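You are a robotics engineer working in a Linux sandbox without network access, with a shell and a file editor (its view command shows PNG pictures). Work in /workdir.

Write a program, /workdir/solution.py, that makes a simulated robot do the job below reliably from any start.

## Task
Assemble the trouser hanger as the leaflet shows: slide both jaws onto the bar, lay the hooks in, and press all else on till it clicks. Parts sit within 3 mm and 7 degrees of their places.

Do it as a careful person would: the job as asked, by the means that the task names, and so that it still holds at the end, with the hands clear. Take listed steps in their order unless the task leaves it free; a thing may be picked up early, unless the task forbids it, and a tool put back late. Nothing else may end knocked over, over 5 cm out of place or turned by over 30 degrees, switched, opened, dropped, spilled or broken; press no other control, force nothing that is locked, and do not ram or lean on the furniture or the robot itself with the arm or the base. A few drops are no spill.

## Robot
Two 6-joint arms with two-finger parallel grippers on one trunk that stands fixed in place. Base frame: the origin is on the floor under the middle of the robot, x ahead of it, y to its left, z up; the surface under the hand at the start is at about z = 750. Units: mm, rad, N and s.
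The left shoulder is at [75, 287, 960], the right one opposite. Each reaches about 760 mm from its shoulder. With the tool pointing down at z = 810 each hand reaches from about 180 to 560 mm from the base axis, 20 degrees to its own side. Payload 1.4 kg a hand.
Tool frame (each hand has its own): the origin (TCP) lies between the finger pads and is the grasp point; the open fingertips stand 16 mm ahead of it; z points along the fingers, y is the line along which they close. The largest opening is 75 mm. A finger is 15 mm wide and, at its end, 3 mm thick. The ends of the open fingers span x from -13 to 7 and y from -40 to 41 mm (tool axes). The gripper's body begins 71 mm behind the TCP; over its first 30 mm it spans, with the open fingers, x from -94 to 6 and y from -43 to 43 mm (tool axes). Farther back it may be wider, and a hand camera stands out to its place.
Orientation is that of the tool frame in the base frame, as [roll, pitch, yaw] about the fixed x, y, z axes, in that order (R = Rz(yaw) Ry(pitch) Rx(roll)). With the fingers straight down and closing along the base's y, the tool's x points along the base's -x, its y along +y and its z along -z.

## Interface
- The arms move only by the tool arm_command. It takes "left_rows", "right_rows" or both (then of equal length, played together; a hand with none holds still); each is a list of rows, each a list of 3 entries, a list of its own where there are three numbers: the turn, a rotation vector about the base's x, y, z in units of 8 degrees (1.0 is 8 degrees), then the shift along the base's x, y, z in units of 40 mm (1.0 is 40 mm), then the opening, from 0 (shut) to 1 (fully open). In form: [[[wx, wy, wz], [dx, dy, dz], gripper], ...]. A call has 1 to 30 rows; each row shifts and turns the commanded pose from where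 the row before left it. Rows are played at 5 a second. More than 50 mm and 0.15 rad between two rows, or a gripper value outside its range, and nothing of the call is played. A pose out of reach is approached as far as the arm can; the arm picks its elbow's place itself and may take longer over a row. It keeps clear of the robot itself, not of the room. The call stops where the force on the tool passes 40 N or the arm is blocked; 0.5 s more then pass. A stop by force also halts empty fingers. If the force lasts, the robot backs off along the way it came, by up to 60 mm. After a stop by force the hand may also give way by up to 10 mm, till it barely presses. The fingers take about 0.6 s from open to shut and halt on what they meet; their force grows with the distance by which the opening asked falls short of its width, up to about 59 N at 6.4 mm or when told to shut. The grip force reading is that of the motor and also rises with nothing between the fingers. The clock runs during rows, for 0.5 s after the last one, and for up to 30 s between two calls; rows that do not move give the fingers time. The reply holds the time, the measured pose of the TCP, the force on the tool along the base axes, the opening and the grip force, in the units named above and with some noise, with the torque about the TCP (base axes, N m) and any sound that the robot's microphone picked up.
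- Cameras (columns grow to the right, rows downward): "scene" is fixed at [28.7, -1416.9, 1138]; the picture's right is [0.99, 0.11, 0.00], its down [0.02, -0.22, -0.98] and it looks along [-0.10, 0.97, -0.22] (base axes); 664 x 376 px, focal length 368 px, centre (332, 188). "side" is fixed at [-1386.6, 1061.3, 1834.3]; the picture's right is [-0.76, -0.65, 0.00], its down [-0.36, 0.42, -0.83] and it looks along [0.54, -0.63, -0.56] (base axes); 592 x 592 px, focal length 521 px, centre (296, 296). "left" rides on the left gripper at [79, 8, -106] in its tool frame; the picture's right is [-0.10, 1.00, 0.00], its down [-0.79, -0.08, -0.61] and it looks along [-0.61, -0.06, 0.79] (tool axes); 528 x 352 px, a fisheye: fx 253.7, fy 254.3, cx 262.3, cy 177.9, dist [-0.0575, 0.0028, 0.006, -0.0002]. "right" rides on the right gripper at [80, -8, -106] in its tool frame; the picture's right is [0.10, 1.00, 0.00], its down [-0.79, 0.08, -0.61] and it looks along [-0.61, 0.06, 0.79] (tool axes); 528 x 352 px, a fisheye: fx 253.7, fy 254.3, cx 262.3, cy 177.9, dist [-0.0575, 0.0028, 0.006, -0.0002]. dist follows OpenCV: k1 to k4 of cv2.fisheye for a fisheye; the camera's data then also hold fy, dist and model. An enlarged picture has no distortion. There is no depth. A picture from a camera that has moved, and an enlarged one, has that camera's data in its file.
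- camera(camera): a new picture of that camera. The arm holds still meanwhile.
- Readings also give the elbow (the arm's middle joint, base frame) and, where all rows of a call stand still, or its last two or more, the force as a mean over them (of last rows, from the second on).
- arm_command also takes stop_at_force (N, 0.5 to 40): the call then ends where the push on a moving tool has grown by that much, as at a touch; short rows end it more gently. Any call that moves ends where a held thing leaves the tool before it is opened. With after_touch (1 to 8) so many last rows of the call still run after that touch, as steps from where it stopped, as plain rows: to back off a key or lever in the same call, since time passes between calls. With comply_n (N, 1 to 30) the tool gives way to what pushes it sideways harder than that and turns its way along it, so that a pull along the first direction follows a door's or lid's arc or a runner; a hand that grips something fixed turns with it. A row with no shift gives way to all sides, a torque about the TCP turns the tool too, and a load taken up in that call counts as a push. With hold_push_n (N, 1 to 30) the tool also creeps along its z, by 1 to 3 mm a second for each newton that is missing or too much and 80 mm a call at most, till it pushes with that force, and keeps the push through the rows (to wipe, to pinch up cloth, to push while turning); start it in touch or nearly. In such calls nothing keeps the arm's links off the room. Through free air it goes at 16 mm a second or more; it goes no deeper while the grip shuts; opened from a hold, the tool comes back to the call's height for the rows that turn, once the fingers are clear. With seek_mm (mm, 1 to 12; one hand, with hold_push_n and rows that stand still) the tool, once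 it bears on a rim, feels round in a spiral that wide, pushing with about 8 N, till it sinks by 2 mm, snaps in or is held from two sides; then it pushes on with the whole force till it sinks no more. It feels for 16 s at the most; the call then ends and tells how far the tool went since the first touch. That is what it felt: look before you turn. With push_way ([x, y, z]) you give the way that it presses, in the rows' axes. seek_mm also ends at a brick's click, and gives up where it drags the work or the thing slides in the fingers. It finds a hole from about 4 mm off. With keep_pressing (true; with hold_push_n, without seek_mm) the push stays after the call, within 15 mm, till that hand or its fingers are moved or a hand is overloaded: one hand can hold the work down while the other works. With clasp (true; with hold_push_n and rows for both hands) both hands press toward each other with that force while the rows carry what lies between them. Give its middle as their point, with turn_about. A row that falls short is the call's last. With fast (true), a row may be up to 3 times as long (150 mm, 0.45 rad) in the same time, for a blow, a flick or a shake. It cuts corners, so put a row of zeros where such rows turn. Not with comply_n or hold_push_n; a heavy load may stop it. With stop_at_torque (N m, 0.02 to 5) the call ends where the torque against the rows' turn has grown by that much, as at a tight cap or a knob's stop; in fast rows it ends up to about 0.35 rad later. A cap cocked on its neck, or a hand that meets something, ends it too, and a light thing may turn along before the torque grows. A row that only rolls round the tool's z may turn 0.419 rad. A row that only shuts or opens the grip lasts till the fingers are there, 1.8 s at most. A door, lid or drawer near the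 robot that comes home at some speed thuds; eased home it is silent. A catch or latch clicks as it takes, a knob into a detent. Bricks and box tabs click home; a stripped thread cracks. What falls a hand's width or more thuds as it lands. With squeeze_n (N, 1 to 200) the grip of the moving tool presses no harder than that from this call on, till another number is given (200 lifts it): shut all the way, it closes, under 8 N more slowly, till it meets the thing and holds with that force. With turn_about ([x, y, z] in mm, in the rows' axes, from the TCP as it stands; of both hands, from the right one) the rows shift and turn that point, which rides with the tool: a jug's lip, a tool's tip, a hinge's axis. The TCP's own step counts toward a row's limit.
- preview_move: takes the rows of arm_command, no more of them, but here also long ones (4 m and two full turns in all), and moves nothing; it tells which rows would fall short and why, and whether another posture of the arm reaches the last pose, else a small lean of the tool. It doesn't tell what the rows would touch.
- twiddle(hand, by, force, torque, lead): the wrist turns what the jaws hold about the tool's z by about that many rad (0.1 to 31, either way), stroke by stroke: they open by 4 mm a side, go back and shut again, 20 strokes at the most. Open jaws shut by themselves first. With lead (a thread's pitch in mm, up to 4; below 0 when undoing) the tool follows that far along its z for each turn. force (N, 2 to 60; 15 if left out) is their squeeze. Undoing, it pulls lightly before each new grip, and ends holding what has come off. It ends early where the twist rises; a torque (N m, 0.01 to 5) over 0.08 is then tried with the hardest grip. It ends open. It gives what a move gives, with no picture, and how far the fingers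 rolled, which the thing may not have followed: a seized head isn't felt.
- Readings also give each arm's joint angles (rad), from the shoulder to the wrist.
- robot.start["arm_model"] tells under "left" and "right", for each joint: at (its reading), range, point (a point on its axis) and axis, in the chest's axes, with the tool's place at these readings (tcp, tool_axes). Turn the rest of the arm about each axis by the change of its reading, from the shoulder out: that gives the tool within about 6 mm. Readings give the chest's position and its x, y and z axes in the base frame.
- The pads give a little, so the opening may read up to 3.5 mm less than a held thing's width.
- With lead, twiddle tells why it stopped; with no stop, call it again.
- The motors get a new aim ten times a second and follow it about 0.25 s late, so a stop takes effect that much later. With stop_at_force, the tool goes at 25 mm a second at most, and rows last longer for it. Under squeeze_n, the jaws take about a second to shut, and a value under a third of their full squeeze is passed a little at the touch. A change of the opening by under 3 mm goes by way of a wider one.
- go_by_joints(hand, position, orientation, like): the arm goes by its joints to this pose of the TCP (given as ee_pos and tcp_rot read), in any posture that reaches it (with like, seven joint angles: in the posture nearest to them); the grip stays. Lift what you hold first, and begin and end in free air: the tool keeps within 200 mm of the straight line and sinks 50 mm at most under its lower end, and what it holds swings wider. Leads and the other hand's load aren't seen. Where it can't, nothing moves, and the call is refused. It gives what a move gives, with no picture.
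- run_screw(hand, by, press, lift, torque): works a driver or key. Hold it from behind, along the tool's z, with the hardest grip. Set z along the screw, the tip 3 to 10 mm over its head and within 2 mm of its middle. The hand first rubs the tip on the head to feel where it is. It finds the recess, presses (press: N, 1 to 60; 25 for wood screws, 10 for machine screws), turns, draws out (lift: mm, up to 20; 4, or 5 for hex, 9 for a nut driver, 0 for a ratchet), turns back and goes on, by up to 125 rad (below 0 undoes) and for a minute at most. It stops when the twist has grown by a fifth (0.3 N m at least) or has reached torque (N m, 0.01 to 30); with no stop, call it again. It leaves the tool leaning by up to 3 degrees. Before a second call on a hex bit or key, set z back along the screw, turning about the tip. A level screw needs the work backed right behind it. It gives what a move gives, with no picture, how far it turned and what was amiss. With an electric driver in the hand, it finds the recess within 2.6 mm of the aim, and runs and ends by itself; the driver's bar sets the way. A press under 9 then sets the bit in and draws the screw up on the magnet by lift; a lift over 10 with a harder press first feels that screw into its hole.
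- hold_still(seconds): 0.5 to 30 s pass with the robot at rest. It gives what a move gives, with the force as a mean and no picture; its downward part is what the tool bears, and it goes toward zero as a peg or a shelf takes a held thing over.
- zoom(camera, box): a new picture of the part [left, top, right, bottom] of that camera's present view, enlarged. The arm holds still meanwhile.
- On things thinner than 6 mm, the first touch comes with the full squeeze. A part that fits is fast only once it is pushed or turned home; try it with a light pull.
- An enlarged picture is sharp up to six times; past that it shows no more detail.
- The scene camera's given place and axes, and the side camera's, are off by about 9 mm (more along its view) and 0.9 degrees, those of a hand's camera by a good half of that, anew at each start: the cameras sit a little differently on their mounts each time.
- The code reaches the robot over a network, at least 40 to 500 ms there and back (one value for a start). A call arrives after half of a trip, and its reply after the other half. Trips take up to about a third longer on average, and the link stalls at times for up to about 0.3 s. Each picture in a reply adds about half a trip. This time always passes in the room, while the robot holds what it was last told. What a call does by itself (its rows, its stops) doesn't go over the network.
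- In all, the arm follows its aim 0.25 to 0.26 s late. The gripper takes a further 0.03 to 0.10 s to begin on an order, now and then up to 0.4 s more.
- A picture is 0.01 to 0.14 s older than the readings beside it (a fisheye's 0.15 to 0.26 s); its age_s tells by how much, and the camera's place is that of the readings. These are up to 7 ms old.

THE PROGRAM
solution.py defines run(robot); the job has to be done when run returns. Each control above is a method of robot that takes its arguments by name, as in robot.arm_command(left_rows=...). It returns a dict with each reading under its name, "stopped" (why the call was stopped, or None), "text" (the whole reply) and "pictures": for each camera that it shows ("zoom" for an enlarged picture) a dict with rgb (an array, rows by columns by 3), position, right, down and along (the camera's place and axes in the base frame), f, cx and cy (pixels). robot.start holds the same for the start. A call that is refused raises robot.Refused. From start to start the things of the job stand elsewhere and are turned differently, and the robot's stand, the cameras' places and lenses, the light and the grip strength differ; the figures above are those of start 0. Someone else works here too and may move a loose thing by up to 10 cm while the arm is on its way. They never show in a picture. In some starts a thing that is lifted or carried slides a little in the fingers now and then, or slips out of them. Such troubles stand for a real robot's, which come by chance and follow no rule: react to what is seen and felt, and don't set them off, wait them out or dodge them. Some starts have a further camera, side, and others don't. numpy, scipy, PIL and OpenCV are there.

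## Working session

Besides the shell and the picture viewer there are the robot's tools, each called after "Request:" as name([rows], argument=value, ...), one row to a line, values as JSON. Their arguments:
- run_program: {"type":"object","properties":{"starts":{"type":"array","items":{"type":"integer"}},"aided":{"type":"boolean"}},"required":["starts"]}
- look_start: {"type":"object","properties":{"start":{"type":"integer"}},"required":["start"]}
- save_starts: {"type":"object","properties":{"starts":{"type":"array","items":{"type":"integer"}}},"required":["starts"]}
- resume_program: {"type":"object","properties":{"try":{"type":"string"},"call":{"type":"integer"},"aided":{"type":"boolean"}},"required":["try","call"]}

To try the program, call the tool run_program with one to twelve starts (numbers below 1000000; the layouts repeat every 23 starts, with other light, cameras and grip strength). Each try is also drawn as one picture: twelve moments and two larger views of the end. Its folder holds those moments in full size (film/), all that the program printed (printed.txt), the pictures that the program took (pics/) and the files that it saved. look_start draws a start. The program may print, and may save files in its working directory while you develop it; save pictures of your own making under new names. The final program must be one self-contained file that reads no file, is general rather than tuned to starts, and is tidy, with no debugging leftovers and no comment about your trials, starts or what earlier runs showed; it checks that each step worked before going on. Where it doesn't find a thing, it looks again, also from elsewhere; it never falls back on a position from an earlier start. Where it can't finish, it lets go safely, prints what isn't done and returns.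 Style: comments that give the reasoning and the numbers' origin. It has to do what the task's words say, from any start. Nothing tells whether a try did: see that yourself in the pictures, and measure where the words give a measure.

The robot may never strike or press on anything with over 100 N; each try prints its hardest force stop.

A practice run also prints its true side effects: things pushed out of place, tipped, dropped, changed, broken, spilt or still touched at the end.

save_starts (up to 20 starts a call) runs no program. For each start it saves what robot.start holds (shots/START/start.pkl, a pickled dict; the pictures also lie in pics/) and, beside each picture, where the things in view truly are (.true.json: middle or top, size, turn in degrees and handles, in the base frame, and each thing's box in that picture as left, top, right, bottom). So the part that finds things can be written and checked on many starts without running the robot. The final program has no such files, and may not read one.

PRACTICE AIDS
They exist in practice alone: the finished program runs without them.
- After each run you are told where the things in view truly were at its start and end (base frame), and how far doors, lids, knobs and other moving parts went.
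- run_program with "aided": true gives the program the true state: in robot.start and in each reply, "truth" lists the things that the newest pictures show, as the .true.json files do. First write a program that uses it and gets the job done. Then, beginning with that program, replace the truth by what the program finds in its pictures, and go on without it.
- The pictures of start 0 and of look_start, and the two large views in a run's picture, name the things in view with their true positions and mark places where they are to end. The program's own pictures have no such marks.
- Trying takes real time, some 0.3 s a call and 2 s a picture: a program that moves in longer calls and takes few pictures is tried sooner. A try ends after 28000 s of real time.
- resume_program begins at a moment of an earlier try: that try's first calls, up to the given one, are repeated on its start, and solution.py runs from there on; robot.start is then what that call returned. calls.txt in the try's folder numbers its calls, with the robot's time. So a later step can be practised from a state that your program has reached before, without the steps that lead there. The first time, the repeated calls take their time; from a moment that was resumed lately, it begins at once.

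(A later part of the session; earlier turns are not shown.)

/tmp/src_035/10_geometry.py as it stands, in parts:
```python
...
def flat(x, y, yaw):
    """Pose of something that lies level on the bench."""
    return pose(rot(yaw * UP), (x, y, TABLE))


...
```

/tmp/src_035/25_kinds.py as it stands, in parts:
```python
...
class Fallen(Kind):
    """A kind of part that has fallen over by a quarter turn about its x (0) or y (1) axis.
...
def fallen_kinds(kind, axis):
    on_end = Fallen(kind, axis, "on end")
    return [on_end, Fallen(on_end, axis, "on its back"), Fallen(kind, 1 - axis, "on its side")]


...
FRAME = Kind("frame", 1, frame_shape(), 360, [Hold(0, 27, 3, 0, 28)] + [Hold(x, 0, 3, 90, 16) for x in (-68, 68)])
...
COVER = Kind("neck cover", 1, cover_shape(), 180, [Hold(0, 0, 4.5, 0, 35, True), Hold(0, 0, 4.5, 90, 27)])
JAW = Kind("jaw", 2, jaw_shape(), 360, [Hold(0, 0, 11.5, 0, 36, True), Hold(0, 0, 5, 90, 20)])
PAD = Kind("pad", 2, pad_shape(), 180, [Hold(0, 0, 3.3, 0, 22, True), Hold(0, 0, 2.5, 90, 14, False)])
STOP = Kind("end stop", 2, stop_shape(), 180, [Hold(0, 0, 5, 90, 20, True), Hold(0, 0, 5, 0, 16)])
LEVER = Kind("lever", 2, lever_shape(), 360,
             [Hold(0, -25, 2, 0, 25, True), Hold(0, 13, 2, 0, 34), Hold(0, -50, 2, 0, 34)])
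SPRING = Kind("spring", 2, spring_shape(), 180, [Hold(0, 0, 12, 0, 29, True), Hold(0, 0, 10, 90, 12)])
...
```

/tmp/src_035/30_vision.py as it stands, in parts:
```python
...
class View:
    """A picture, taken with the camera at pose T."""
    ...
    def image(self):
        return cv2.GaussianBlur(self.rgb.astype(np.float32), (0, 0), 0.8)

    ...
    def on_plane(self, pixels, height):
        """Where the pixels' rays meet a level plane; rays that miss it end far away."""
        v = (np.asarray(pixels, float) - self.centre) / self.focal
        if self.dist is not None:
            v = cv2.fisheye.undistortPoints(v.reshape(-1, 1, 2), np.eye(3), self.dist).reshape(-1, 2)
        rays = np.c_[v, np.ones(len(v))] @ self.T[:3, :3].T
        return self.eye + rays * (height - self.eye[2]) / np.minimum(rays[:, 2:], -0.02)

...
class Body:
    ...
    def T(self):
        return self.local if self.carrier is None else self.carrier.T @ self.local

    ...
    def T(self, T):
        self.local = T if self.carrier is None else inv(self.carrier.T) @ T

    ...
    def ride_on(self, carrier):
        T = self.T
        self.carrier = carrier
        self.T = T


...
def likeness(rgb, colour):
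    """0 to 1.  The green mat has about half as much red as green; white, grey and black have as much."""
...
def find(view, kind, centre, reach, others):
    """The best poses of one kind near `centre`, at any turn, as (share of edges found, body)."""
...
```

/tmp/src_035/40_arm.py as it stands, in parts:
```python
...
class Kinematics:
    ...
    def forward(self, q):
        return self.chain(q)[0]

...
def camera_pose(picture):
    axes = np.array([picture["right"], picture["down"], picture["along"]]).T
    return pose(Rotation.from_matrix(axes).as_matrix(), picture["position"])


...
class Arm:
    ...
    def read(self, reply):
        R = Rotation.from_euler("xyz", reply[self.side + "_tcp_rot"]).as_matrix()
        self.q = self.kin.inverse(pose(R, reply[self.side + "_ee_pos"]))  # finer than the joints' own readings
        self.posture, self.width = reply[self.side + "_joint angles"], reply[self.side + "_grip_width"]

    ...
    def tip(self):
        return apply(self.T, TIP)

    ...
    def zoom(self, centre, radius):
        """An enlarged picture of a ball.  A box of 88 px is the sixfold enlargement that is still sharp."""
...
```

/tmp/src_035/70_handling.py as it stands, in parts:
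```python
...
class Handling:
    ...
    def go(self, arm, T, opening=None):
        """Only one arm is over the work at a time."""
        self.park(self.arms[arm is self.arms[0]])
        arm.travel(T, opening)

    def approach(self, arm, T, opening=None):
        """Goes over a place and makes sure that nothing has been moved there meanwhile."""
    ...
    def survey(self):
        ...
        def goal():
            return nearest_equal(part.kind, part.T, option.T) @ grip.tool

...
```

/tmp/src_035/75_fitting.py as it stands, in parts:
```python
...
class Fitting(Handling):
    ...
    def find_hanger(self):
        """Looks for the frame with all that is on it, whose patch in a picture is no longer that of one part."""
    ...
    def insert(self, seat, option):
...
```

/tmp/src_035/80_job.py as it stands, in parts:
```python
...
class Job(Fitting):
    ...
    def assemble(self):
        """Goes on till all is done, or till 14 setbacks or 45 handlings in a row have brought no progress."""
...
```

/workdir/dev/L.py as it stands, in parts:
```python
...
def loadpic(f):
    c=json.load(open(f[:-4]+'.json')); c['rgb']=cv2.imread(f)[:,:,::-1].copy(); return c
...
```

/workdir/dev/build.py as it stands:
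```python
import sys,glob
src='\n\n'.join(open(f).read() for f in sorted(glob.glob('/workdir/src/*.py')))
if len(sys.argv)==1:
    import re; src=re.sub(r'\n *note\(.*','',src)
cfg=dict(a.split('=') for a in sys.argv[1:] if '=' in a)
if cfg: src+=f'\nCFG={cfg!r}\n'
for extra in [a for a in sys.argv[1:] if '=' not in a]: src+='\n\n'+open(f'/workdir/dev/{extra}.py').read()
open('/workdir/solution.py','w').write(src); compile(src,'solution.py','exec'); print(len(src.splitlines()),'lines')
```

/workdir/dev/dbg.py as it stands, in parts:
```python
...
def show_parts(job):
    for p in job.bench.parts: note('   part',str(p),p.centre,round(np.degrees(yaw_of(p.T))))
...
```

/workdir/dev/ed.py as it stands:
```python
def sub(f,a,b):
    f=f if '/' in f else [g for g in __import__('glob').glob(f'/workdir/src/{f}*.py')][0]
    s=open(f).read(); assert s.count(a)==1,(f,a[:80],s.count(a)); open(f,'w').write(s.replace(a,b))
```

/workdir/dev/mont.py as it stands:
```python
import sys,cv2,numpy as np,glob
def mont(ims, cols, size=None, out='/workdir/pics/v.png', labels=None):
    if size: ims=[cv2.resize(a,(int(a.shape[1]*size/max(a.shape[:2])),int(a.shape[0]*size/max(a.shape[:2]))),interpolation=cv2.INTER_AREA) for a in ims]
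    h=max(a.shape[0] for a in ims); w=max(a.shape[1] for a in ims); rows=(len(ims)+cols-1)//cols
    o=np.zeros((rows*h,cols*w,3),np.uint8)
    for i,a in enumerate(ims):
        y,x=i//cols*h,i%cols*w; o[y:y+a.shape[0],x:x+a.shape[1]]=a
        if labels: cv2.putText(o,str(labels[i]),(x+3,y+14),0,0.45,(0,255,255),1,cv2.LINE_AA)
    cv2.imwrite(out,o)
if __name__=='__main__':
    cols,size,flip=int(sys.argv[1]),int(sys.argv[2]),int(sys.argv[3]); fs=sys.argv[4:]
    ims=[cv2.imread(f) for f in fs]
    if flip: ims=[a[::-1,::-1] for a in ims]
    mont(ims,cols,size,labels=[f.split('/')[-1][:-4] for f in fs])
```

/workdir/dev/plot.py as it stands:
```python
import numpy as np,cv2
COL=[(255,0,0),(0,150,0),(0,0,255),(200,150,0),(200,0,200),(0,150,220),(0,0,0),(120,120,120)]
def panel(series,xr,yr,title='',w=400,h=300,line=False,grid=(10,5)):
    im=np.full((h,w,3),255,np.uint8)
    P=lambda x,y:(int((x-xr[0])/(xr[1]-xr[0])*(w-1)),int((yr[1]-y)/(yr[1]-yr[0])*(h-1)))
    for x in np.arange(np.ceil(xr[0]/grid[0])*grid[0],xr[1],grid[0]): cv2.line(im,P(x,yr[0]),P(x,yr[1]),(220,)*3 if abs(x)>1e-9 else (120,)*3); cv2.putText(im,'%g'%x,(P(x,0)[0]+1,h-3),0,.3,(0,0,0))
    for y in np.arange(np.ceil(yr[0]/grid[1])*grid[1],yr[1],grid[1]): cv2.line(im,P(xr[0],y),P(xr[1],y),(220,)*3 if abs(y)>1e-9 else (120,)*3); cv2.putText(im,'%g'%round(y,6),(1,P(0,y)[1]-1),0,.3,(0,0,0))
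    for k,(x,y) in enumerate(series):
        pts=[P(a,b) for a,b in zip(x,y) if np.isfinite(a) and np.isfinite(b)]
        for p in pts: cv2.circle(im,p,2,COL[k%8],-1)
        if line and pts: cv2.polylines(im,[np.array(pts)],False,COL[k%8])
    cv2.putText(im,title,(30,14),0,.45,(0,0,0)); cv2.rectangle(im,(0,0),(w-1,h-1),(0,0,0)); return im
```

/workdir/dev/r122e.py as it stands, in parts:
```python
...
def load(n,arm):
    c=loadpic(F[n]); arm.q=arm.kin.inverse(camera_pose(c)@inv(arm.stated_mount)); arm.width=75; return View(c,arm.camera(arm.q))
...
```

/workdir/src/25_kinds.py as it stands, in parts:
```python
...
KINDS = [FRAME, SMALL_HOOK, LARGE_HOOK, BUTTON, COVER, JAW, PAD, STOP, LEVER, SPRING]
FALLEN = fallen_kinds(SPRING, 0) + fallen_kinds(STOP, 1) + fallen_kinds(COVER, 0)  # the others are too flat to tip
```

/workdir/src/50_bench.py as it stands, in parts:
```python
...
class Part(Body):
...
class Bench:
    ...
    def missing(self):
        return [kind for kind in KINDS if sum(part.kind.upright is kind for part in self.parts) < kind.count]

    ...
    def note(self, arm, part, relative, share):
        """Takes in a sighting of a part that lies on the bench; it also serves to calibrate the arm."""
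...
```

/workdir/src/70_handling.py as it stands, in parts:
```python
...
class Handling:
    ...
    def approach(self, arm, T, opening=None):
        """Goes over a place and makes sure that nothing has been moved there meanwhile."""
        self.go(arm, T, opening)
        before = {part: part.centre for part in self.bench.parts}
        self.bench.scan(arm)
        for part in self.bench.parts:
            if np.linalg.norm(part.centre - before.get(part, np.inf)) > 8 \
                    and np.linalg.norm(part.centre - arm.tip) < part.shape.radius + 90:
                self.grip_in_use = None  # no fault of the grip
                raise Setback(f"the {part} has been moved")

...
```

View /workdir/pics/v.png

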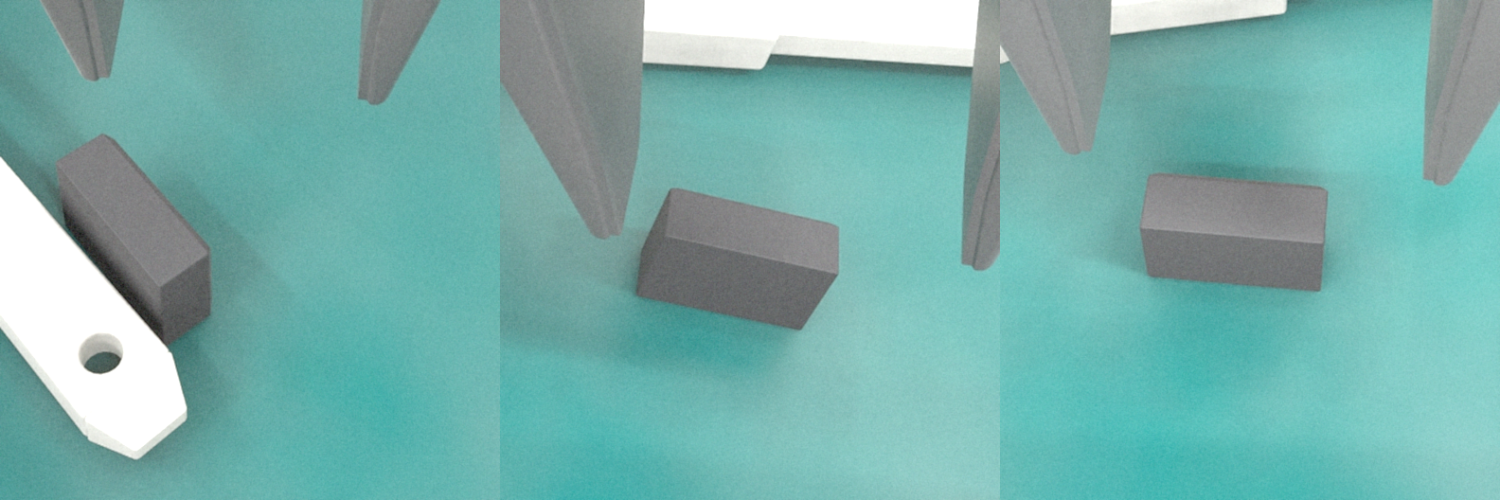

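```bash
cd /workdir; grep -n "approach(" src/*.py; ls dev; grep -n "def __init__" -A28 src/40_arm.py | head -90; grep -n "def read" -A22 src/40_arm.py; sed -n '660,690p' runs/036_start125/calls.txt | awk '{printf "%s:%s:%s ", $1,$2,substr($4,1,4)}'; cat dev/dbg.py
```

```text
src/70_handling.py:38:    def approach(self, arm, T, opening=None):
src/70_handling.py:124:        self.approach(arm, goal(), grip.hold.width + SPARE_OPENING)
src/70_handling.py:207:        self.approach(arm, tool)
src/75_fitting.py:166:        self.approach(arm, beside @ self.tool_over(seat, part, 0))
src/75_fitting.py:291:        self.approach(arm, frame.T @ start @ inv(jaw.local))
L.py
armerr.py
base0.py
base1.py
build.py
creep.py
creep2.py
dbg.py
ed.py
ev.py
exp_aim.py
head.py
ins
kin.py
lay.py
lg
lib.py
mc.py
meas.py
measure.py
measure2.py
models0.py
mont.py
names.py
off.py
ov.py
padpic.py
par.json
par_new.json
plansim.py
plot.py
pu.py
pulses23.npy
r122.py
r122b.py
r122c.py
r122d.py
r122e.py
raw.py
resurvey.py
show.py
st.py
stat_ins.py
t_body.py
t_cal.py
t_cal2.py
t_collect.py
t_fallen.py
t_frame.py
t_hanger.py
t_lee.py
t_noise.py
t_sits.py
t_sp.py
t_survey.py
t_tips.py
track.py
vis.py
weak.py
wide.py
25:    def __init__(self, model, chest):
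26-        self.q0 = np.array(model["at"])[self.JOINTS]
27-        self.low, self.high = np.array(model["range"])[self.JOINTS].T
28-        self.points = np.array(model["point"])[self.JOINTS] + chest
29-        self.axes = unit(np.array(model["axis"])[self.JOINTS])
30-        self.tool0 = pose(Rotation.from_matrix(np.array(model["tool_axes"]).T).as_matrix(), model["tcp"] + chest)
31-        P, A = self.points, self.axes
32-        wrist = P[5] + A[5] * ((P[4] - P[5]) @ A[5])
33-        self.wrist = apply(inv(self.tool0), wrist)
34-        self.shoulder = np.array([*P[0, :2], P[1, 2]])
35-        self.out, self.upper, self.fore, self.drop = (
36-            np.linalg.norm(a - b) for a, b in ((P[1], self.shoulder), (P[2], P[1]), (P[3], P[2]), (wrist, P[3])))
37-        # `inverse` reckons with angles of its own; this ties their zeros and senses to the readings.
38-        self.sense, self.zero = np.ones(6), np.zeros(6)
39-        here = self.inverse(self.tool0)
40-        self.sense = np.sign([(self.inverse(self.forward(self.q0 + 0.01 * e)) - here) @ e for e in np.eye(6)])
41-        self.zero = self.q0 - self.sense * here
42-
43-    def chain(self, q):
44-        """The tool's pose, and a point and the direction of each joint's axis."""
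45-        T, points, axes = np.eye(4), [], []
46-        for point, axis, angle in zip(self.points, self.axes, q - self.q0):
47-            points.append(T[:3, :3] @ point + T[:3, 3])
48-            axes.append(T[:3, :3] @ axis)
49-            R = rot(axis * angle)
50-            T = T @ pose(R, point - R @ point)
51-        return T @ self.tool0, np.array(points), np.array(axes)
52-
53-    def forward(self, q):
--
128:    def __init__(self, robot, side):
129-        self.robot, self.side = robot, side
130-        self.sign = 1 if side == "left" else -1
131-        self.kin = Kinematics(robot.start["arm_model"][side], np.round(robot.start["chest position"]))
132-        self.aim = self.kin.tool0.copy()  # the commanded pose, from which the next row goes on
133-        self.errors = np.zeros(len(self.SPREAD))
134-        self.aim_is_sure = True
135-        self.breakaway = self.BREAKAWAY
136-        self.bias = np.zeros(6)  # the lead that makes up for weight which the motors do not allow for
137-        self.clicks = self.pops = 0  # how often a part was heard to click home, and to come out again
138-        self.load = None
139-        self.read(robot.start)
140-        self.opening = 75.0
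141-        self.lens = robot.start["pictures"][side]
142-        self.stated_mount = inv(self.kin.forward(self.q)) @ camera_pose(self.lens)
143-        self.set_mount(self.stated_mount)
144-
145-    # ---- where the hand is
146-
147-    def read(self, reply):
148-        R = Rotation.from_euler("xyz", reply[self.side + "_tcp_rot"]).as_matrix()
149-        self.q = self.kin.inverse(pose(R, reply[self.side + "_ee_pos"]))  # finer than the joints' own readings
150-        self.posture, self.width = reply[self.side + "_joint angles"], reply[self.side + "_grip_width"]
151-
152-    def listen(self, reply):
153-        heard = reply.get("heard") or ""
154-        self.clicks += heard.count("snap")
155-        self.pops += heard.count("pop")
156-        return reply
147:    def read(self, reply):
148-        R = Rotation.from_euler("xyz", reply[self.side + "_tcp_rot"]).as_matrix()
149-        self.q = self.kin.inverse(pose(R, reply[self.side + "_ee_pos"]))  # finer than the joints' own readings
150-        self.posture, self.width = reply[self.side + "_joint angles"], reply[self.side + "_grip_width"]
151-
152-    def listen(self, reply):
153-        heard = reply.get("heard") or ""
154-        self.clicks += heard.count("snap")
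155-        self.pops += heard.count("pop")
156-        return reply
157-
158-    def leverage(self, q):
159-        """The lever of the hand's weight on each joint, in units of 400 mm; the joints sag by it."""
160-        return -self.kin.jacobian(q, self.HAND_MASS_AT)[2] / 400
161-
162-    def true_joints(self, q):
163-        return q + self.errors[self.OFFSETS] + self.errors[self.SAG] * self.leverage(q)
164-
165-    @property
166-    def stand(self):
167-        return motion(self.kin.shoulder, self.errors[self.STAND])
168-
169-    def tool(self, q):
660:749.5:zoom 661:749.9:zoom 662:750.4:zoom 663:756.0:arm_ 664:756.9:go_b 665:763.1:arm_ 666:764.0:go_b 667:764.2:came 668:764.4:zoom 669:764.8:zoom 670:766.2:zoom 671:766.7:zoom 672:767.2:zoom 673:767.7:zoom 674:768.2:zoom 675:774.1:arm_ 676:774.9:go_b 677:775.1:came 678:775.3:zoom 679:775.6:zoom 680:776.3:zoom 681:779.4:arm_ 682:780.2:go_b 683:780.4:came 684:780.7:zoom 685:781.1:zoom 686:781.4:zoom 687:784.5:arm_ 688:785.3:go_b 689:785.5:came 690:785.7:zoom # ---- development harness: logging, checkpoints (never part of the final program)
import pickle,time,os,sys,traceback,json
np.set_printoptions(precision=2, suppress=True, linewidth=220)
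CFG=globals().get('CFG',{})
class Spy:
    def __init__(s,robot): s._r=robot; s.start=robot.start; s.n=0; s.t=robot.start['time_s']; s.truth=robot.start.get('truth'); s.Refused=robot.Refused; s.calls=[]; s.pics=0
    def __getattr__(s,name):
        def f(**k):
            if len(s.calls)>int(CFG.get('max',1700)): raise RuntimeError('cap')
            r=getattr(s._r,name)(**k); s.n+=1; s.t=r.get('time_s',s.t)
            if name in('zoom','camera'): s.pics+=1; s.truth=r.get('truth')
            s.calls.append((s.n,name,sys._getframe(2).f_code.co_name,k,{a:b for a,b in r.items() if a not in('pictures','text')}))
            extra=[a for a in r if a not in s.start and a!='truth' and 'joints allow' not in a and 'it has an f' not in a and 'mean force' not in a]
            extra=[a for a in extra if not a.startswith('stop') and a!='taken']
            if extra or r['stopped']: note('REPLY',{a:r[a] for a in extra},r['stopped'] or '')
            return r
        return f
SPY=None; FITS=[]
_LOG=open('log.txt','w') if 'OFFLINE' not in globals() else sys.stdout
def note(*a): print(f'[{SPY.n} p{SPY.pics} {SPY.t:.0f}s]',*[np.round(x,2) if isinstance(x,float) else x for x in a],flush=True,file=_LOG)
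_NAMES={id(k.shape):k.name for k in KINDS+FALLEN}
_TN={'frame':'white hanger frame','large hook':'large grey hook','small hook':'small grey hook','jaw':'blue hanger jaw','neck cover':'white neck cover','button':'red size button','pad':'black grip pad','lever':'white hanger lever','spring':'wide steel spring','end stop':'grey end stop'}
_fit=fit
def fit(view,body,others,slack,pivot=None,*aa,**k):
    T0=body.T.copy(); r=_fit(view,body,others,slack,pivot,*aa,**k); who=sys._getframe(1).f_code.co_name
    if who not in('find','find_propped','<listcomp>') and id(body.shape) in _NAMES:
        d=inv(T0)@body.T; pv=body.shape.middle if pivot is None else np.asarray(pivot,float)
        FITS.append(dict(pic=SPY.pics,call=SPY.n,who=who,name=_NAMES[id(body.shape)],view=view.T.copy(),T0=T0,T=body.T.copy(),share=r.share,others=[(_NAMES.get(id(o.shape)) or float(2*np.abs(o.shape.pieces[0][:,1]).min()),o.T.copy()) for o in others if o is not body]))
        if who=='fit_hanger' and (r.count==0 or not aa or sys._getframe(2).f_code.co_name!='sight_hanger' or 'count' in sys._getframe(2).f_locals): pass
        elif r.share<0.7 or np.linalg.norm(apply(d,pv)-pv)>1.5 or np.linalg.norm(rotvec(d[:3,:3]))>0.035: note('   fit',who,_NAMES[id(body.shape)],f'{r.share:.2f}/{r.count}',apply(d,pv)-pv,np.degrees(rotvec(d[:3,:3])).round(1))
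    return r
_ff=find_fingertips
def find_fingertips(arm):
    global fit
    keep,fit=fit,_fit
    try: r=_ff(arm)
    finally: fit=keep
    note('fingers',arm.side,float(r[0]),(r[1]@inv(arm.stated_mount))[:3,3]); return r
def _show(a):
    if isinstance(a,Option): return f'<{a.grip.arm.side} hold{tuple(np.round(a.grip.hold[:5],0).tolist())} lean {a.grip.lean} cost {a.cost:.1f} at {a.T[:2,3].round()} {np.degrees(yaw_of(a.T)):.0f}>'
    if isinstance(a,Arm): return a.side
    if isinstance(a,Kind): return a.name
    return str(a)
def _trace(cls,name):
    f=getattr(cls,name)
    def g(self,*a,**k): note('>>',name,*map(_show,a)); return f(self,*a,**k)
    setattr(cls,name,g)
for _n in('pick','insert','slide_on','set_aside','move_frame','draw_in','find_hanger','look_for','press_on','adjust_jaw','reexamine','press_popped','turn_up','set_down','inspect'):
    if hasattr(Job,_n): _trace(Job,_n)
class _P(pickle.Pickler):
    def persistent_id(s,o):
        if isinstance(o,Spy): return 'robot'
        if o is SPY.Refused and o is not None: return 'Refused'
        if isinstance(o,Kind): return 'k'+o.name
        if isinstance(o,Shape) and id(o) in _NAMES: return 's'+_NAMES[id(o)]
        if isinstance(o,type) and globals().get(o.__name__) is o: return 'c'+o.__name__
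class _U(pickle.Unpickler):
    def persistent_load(s,i):
        if i=='robot': return SPY
        if i=='Refused': return SPY.Refused
        if i[0]=='c': return globals()[i[1:]]
        k=next(k for k in KINDS+FALLEN if k.name==i[1:]); return k if i[0]=='k' else k.shape
def checkpoint(job):
    import gzip
    with gzip.open(f'ck_{SPY.t:.1f}.pkl','wb',1) as f: _P(f).dump((SPY.n,job))
    note('CHECKPOINT call',SPY.n,'cpu',round(time.process_time()))
def load_checkpoint(f):
    import gzip
    n,job=_U(gzip.open(f,'rb')).load()
    for old,new in zip(job.seats,[s for st in leaflet_steps() for s in st]):
        old.__dict__.update({k:v for k,v in new.__dict__.items() if k not in('part','on','has_clicked','doubtful') or k not in old.__dict__})
    return n,job
_advance=Job.advance
def _adv(self,seat): checkpoint(self); note('==== advance',str(seat)); return _advance(self,seat)
Job.advance=_adv
def show_parts(job):
    for p in job.bench.parts: note('   part',str(p),p.centre,round(np.degrees(yaw_of(p.T))))
def run(robot):
    global SPY
    import glob
    SPY=Spy(robot); t0=time.time()
    try:
        if SPY.t>0:
            fs=glob.glob(f'/workdir/runs/{CFG["resume"]}/ck_*.pkl'); fs=sorted(fs,key=lambda f:abs(float(f.split('ck_')[1][:-4])-SPY.t))[:4]
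            f=min(fs,key=lambda f:sum(np.linalg.norm(a.kin.forward(a.q)[:3,3]-robot.start[a.side+'_ee_pos']) for a in load_checkpoint(f)[1].arms)+abs(float(f.split('ck_')[1][:-4])-SPY.t)); print('resume',f,SPY.t)
            SPY.n,job=load_checkpoint(f)
        else:
            job=Job(SPY); job.survey(); show_parts(job); note('missing',[k.name for k in job.bench.missing()])
        main(job)
    except Exception: print(traceback.format_exc()[-900:])
    finally:
        pickle.dump(dict(fits=FITS,calls=SPY.calls,start={k:v for k,v in robot.start.items()}),open('data.pkl','wb')); print('real',round(time.time()-t0),'cpu',round(time.process_time()))
def main(job): job.assemble(); checkpoint(job); job.withdraw(); print('OPEN:',[str(s) for s in job.open_seats()]); note('END',[str(s) for s in job.open_seats()])
def _sb(self,*a): Exception.__init__(self,*a); note('SETBACK',*a)
Setback.__init__=_sb
_lc=load_checkpoint
def load_checkpoint(f):
    n,job=_lc(f)
    if '/013_' in f: job.bench.weed()
    if not hasattr(job.bench,'last_seen'): job.bench.last_seen={}
    for a in job.arms:
        if not hasattr(a,'bias'): a.breakaway=Arm.BREAKAWAY; a.clicks=getattr(a,'clicks',0); a.pops=0; a.bias=np.zeros(6); a.aim_is_sure=True
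    if not hasattr(job,'grip_in_use'): job.grip_in_use=None; job.hemmed_in=[]
    job.bench.last_seen={(next(x for x in KINDS if x.name==k) if isinstance(k,str) else k):v for k,v in job.bench.last_seen.items()}
    if not hasattr(job,'spoilt'): job.spoilt=[]; job.refused=SPY.Refused
    if not hasattr(job,'searches'): job.searches=collections.Counter()
    for p in job.bench.parts: p.__dict__.setdefault('propped',False)
    if '/015_' in f:
        for p in job.bench.parts:
            if p.seat is not None and p.kind is not JAW: p.local=p.seat.local
    return n,job
if 'OFFLINE' in globals():
    _OldGrip=collections.namedtuple("Grip","arm hold lean tool"); _lc2=load_checkpoint
    def load_checkpoint(f):
        global Grip
        keep=Grip
        if int(f.split('runs/')[1][:3])<=22: Grip=_OldGrip
        try: return _lc2(f)
        finally: Grip=keep
```

```bash
cd /workdir; cat > /tmp/t2.py <<'E'
exec(open('/workdir/dev/L.py').read())
SIDE=Fallen(PAD,0,"on its side")
n=0;bad=[];margins=[]
t0=time.time()
for run in sorted(glob.glob('/workdir/runs/03[56]_start*'))[int(sys.argv[1])::2]:
    for f in sorted(glob.glob(run+'/pics/*zoom.png')):
        if int(os.path.basename(f).split('_')[0])>150 or time.time()-t0>200: continue
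        c=loadpic(f); v=View(c,camera_pose(c)); h,w=v.image.shape[:2]
        dark=((likeness(v.image,'white')>.5)&(v.image[...,1]<100)).astype(np.uint8); k,lab,st,ce=cv2.connectedComponentsWithStats(dark)
        i=lab[h//2,w//2]
        if i==0 or not 300<st[i,4]<20000: continue
        centre=v.on_plane([ce[i]],758)[0]
        a,b=[max([s for s,b in find(v,kind,centre,11,[])],default=0) for kind in (PAD,SIDE)]
        if max(a,b)>0.65:
            n+=1; margins.append(a-b)
            if b>a: bad.append((f[14:],round(a,2),round(b,2)))
print(n,bad,np.sort(margins)[:10])
E
export OMP_NUM_THREADS=1; python3 /tmp/t2.py 0 & python3 /tmp/t2.py 1; wait
```

```text
32 [] [0.14 0.15 0.17 0.2  0.23 0.26 0.34 0.39 0.71 0.76]
39 [] [0.06 0.21 0.22 0.29 0.3  0.3  0.33 0.33 0.37 0.38]
```

Request:
save_starts(starts=[125])

```text
shots/125: start.pkl, pics/000_scene.true.json, pics/000_right.true.json, pics/000_left.true.json, pics/000_side.true.json
```

```bash
cd /workdir; python3 - <<'E'
import sys; sys.path.insert(0,'dev')
from ed import sub
sub('25','''FALLEN = fallen_kinds(SPRING, 0) + fallen_kinds(STOP, 1) + fallen_kinds(COVER, 0)  # the others are too flat to tip''',
'''# The other parts are too flat or too long to tip.  A pad's bevelled underside shows which way it has fallen.
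FALLEN = fallen_kinds(SPRING, 0) + fallen_kinds(STOP, 1) + fallen_kinds(COVER, 0) + [Fallen(PAD, 0, "on its side")]''')
sub('70','''    def approach(self, arm, T, opening=None):
        """Goes over a place and makes sure that nothing has been moved there meanwhile."""
        self.go(arm, T, opening)
''','''    def approach(self, arm, kind, T, opening=None):
        """Goes over the place where a kind of part is to be handled, and makes sure that nothing has been moved
        there meanwhile.  The frame takes up so much of the bench that for it any change matters."""
        self.go(arm, T, opening)
        room = np.inf if kind is FRAME else 90
''')
sub('70','part.shape.radius + 90:','part.shape.radius + room:')
sub('70','self.approach(arm, goal(),','self.approach(arm, part.kind, goal(),')
sub('70','self.approach(arm, tool)','self.approach(arm, part.kind, tool)')
sub('75','self.approach(arm, beside','self.approach(arm, part.kind, beside')
sub('75','self.approach(arm, frame.T @ start','self.approach(arm, JAW, frame.T @ start')
E
cat > dev/r125.py <<'E'
def run(robot):
    global SPY
    SPY=Spy(robot); now=robot.start
    SPY.start={**now,**pickle.load(open('/workdir/shots/125/start.pkl','rb'))}
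    try:
        job=Job(SPY)
        for a in job.arms: a.read(now); a.aim=a.kin.forward(a.q); a.opening=a.width
        job.survey(); show_parts(job); B=job.bench
        frame=Part(FRAME,flat(370,3,np.radians(-79.3)))
        B.parts=[p for p in B.parts if p.kind in (JAW,PAD,STOP,LEVER,SPRING) and np.linalg.norm(p.centre[:2]-[348,119])>50 and np.linalg.norm(p.centre[:2]-[358,-79])>25 and np.linalg.norm(p.centre[:2]-[385,5])>45]+[frame]
        for seat in job.seats[:5]:
            p=Part(seat.kind,frame.T@seat.local); p.ride_on(frame); p.seat=seat; seat.part=p; seat.has_clicked=seat.clicks; B.parts.append(p)
        job.arms[0].clicks=2; job.find_hanger(); B.last_seen[PAD]=np.array([358,-79,754.]); job.site=frame.T
        note('missing',[k.name for k in B.missing()]); show_parts(job)
        adv=job.advance
        def advance(seat):
            if seat.kind is STOP: raise RuntimeError('pads done')
            adv(seat)
        Job.advance=lambda self,seat: advance(seat)
        job.assemble()
    except Exception: print(traceback.format_exc()[-500:])
    print([(str(s),s.has_clicked) for s in job.seats if s.kind is PAD])
    pickle.dump(dict(fits=FITS,calls=SPY.calls,start={k:v for k,v in robot.start.items()}),open('data.pkl','wb'))
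E
python3 dev/build.py dbg r125 max=900; ls shots/125
```

```text
2620 lines
pics
start.pkl
```

Request:
resume_program(try="036_start125", call=666)

```text
start 125: the program ran to its end; ended at 1200 s after 382 calls; force stops 0; side effects: none; picture: runs/038_start125/film.png
truly, at the start (base frame, mm): white hanger frame middle [454.0, 22.0, 759.0], turned -169.0 degrees; large grey hook middle [609.0, 383.0, 755.0], turned 72.0 degrees; small grey hook middle [585.0, -100.0, 756.0], turned -11.0 degrees; blue hanger jaw middle [441.0, 257.0, 761.0], turned 177.0 degrees; blue hanger jaw middle [524.0, -223.0, 761.0], turned 25.0 degrees; white neck cover middle [667.0, 209.0, 757.0], turned 14.0 degrees; red size button middle [341.0, -106.0, 755.0], turned -31.0 degrees; black grip pad middle [525.0, 224.0, 754.0], turned -89.0 degrees; white hanger lever middle [459.0, 410.0, 754.0], turned -134.0 degrees; wide steel spring middle [634.0, 134.0, 760.0], turned -122.0 degrees; grey end stop middle [434.0, 111.0, 757.0], turned 84.0 degrees; black grip pad middle [429.0, -86.0, 754.0], turned 89.0 degrees; white hanger lever middle [391.0, -299.0, 754.0], turned -175.0 degrees; wide steel spring middle [470.0, -356.0, 760.0], turned 135.0 degrees; grey end stop middle [303.0, -176.0, 757.0], turned -102.0 degrees; blue packet middle [375.0, 515.0, 758.0], turned -6.0 degrees
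truly, at the end (base frame, mm): white hanger frame middle [399.0, 8.0, 759.0], turned -81.0 degrees; large grey hook middle [451.0, 17.0, 755.0], turned -80.0 degrees; small grey hook middle [359.0, 1.0, 756.0], turned -79.0 degrees; blue hanger jaw middle [354.0, 116.0, 761.0], turned -81.0 degrees; blue hanger jaw middle [390.0, -113.0, 761.0], turned -80.0 degrees; white neck cover middle [414.0, 10.0, 759.0], turned -81.0 degrees; red size button middle [387.0, 6.0, 767.0], turned -43.0 degrees; black grip pad middle [318.0, 111.0, 757.0], turned -81.0 degrees; white hanger lever middle [459.0, 410.0, 754.0], turned -134.0 degrees; wide steel spring middle [634.0, 134.0, 760.0], turned -122.0 degrees; grey end stop middle [430.0, 156.0, 757.0], turned 91.0 degrees; black grip pad middle [355.0, -119.0, 757.0], turned -79.0 degrees; white hanger lever middle [391.0, -299.0, 754.0], turned -175.0 degrees; wide steel spring middle [470.0, -356.0, 760.0], turned 135.0 degrees; grey end stop middle [303.0, -176.0, 757.0], turned -102.0 degrees; blue packet middle [375.0, 515.0, 758.0], turned -6.0 degrees

    ~~~~~~~~~~~~^^
  File "solution.py", line 2442, in assemble
    self.advance((self.open_seats() or self.seats)[0])
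    ~~~~~~~~~~~~^^^^^^^^^^^^^^^^^^^^^^^^^^^^^^^^^^^^^^
  File "solution.py", line 2616, in <lambda>
    Job.advance=lambda self,seat: advance(seat)
                                  ~~~~~~~^^^^^^
  File "solution.py", line 2614, in advance
    if seat.kind is STOP: raise RuntimeError('pads done')
                          ^^^^^^^^^^^^^^^^^^^^^^^^^^^^^^^
RuntimeError: pads done

[('pad on the left', True), ('pad on the right', True)]
```

```bash
cd /workdir; grep -E ">>|SETBACK|missing|REPLY" runs/038_start125/log.txt | cut -c1-150 | head -40; python3 dev/build.py; python3 dev/names.py; diff solution.py /tmp/solution_035.py; awk 'length>120' solution.py | wc -l; cp solution.py /tmp/solution_039.py; cp -r src /tmp/src_039; cat dev/meas.py
```

```text
[128 p98 862s] >> find_hanger
[133 p99 877s] missing ['pad']
[133 p99 877s] >> look_for pad
[139 p101 890s] >> turn_up pad on its side
[139 p101 890s] >> pick pad on its side <left hold(0.0, 0.0, 3.0, 0.0, 22.0) lean 45 cost 9.1 at [350. -83.] -94>
[156 p105 917s] >> set_down <left hold(0.0, 0.0, 3.0, 0.0, 22.0) lean 45 cost 8.0 at [331. -72.] 120>
[167 p107 936s] >> look_for pad
[174 p109 952s] >> pick jaw <right hold(0.0, 0.0, 12.0, 0.0, 36.0) lean 0 cost 0.7 at [ 508. -216.] 24>
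[186 p114 967s] >> slide_on jaw on the right <right hold(0.0, 0.0, 12.0, 0.0, 36.0) lean 0 cost 0.3 at [ 412. -179.] -80>
[223 p124 1011s] >> pick pad <left hold(0.0, 0.0, 3.0, 0.0, 22.0) lean 0 cost 2.7 at [520. 220.] -90>
[245 p128 1041s] >> insert pad on the left <left hold(0.0, 0.0, 3.0, 0.0, 22.0) lean 0 cost 0.2 at [307. 108.] -80>
[288 p138 1089s] >> reexamine pad on the left
[292 p140 1094s] >> pick pad <left hold(0.0, 0.0, 3.0, 0.0, 22.0) lean 0 cost 0.2 at [312. 112.] -81>
[310 p144 1115s] >> set_down <left hold(0.0, 0.0, 3.0, 0.0, 22.0) lean 0 cost 0.0 at [282. 112.] -81>
[323 p145 1131s] >> look_for pad
[327 p147 1135s] >> pick pad <left hold(0.0, 0.0, 3.0, 0.0, 22.0) lean -10 cost 0.4 at [276. 114.] -82>
[338 p151 1148s] >> insert pad on the left <left hold(0.0, 0.0, 3.0, 0.0, 22.0) lean -10 cost 0.4 at [312. 114.] -82>
[346 p155 1156s] REPLY {'heard': 'snap'} 
[349 p156 1159s] >> pick pad <right hold(0.0, 0.0, 3.0, 0.0, 22.0) lean 0 cost 0.3 at [328. -76.] -63>
[364 p160 1182s] >> insert pad on the right <right hold(0.0, 0.0, 3.0, 0.0, 22.0) lean 0 cost 0.2 at [ 347. -122.] -81>
[379 p165 1197s] REPLY {'heard': 'snap'} 
2461 lines
undefined set()
unused {'__str__', 'run', '_'}
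bad globals set()
long []
347,348c347
< # The other parts are too flat or too long to tip.  A pad's bevelled underside shows which way it has fallen.
< FALLEN = fallen_kinds(SPRING, 0) + fallen_kinds(STOP, 1) + fallen_kinds(COVER, 0) + [Fallen(PAD, 0, "on its side")]
---
> FALLEN = fallen_kinds(SPRING, 0) + fallen_kinds(STOP, 1) + fallen_kinds(COVER, 0)  # the others are too flat to tip
1688,1690c1687,1688
<     def approach(self, arm, kind, T, opening=None):
<         """Goes over the place where a kind of part is to be handled, and makes sure that nothing has been moved
<         there meanwhile.  The frame takes up so much of the bench that for it any change matters."""
---
>     def approach(self, arm, T, opening=None):
>         """Goes over a place and makes sure that nothing has been moved there meanwhile."""
1692d1689
<         room = np.inf if kind is FRAME else 90
1697c1694
<                     and np.linalg.norm(part.centre - arm.tip) < part.shape.radius + room:
---
>                     and np.linalg.norm(part.centre - arm.tip) < part.shape.radius + 90:
1776c1773
<         self.approach(arm, part.kind, goal(), grip.hold.width + SPARE_OPENING)
---
>         self.approach(arm, goal(), grip.hold.width + SPARE_OPENING)
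1858c1855
<         self.approach(arm, part.kind, tool)
---
>         self.approach(arm, tool)
2029c2026
<         self.approach(arm, part.kind, beside @ self.tool_over(seat, part, 0))
---
>         self.approach(arm, beside @ self.tool_over(seat, part, 0))
2148c2145
<         self.approach(arm, JAW, frame.T @ start @ inv(jaw.local))
---
>         self.approach(arm, frame.T @ start @ inv(jaw.local))
0
import numpy as np,sys
# per line: start, then x y yaw of: frame, large hook, small hook, cover, button, stopL, stopR, jawL, jawR, leverL, leverR, springL, springR, padR [, padL]
N='frame large small cover button stopL stopR jawL jawR leverL leverR springL springR padR padL'.split()
P=np.array([(0,12),(0,65.2),(0,-28.1),(0,27.5),(0,0),(-155,0),(155,0),(-118,-16),(118,-16),(-118,-16),(118,-16),(-118,-24),(118,-24),(118,-52),(-118,-52)],float)
for l in sys.stdin:
    v=np.array(l.split(),float); A=v[1:].reshape(-1,3); d=A[6,:2]-A[5,:2]; a=np.arctan2(d[1],d[0]); R=np.array([[np.cos(a),-np.sin(a)],[np.sin(a),np.cos(a)]])
    e=np.linalg.norm((A[:,:2]-A[0,:2])@R+P[0]-P[:len(A)],axis=1); t=np.abs((A[:,2]-A[0,2]+90)%180-90); t[4]=0
    print(int(v[0]),f'worst {e.max():.1f} mm ({N[e.argmax()]}), {t.max():.0f} deg ({N[t.argmax()]})')
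```

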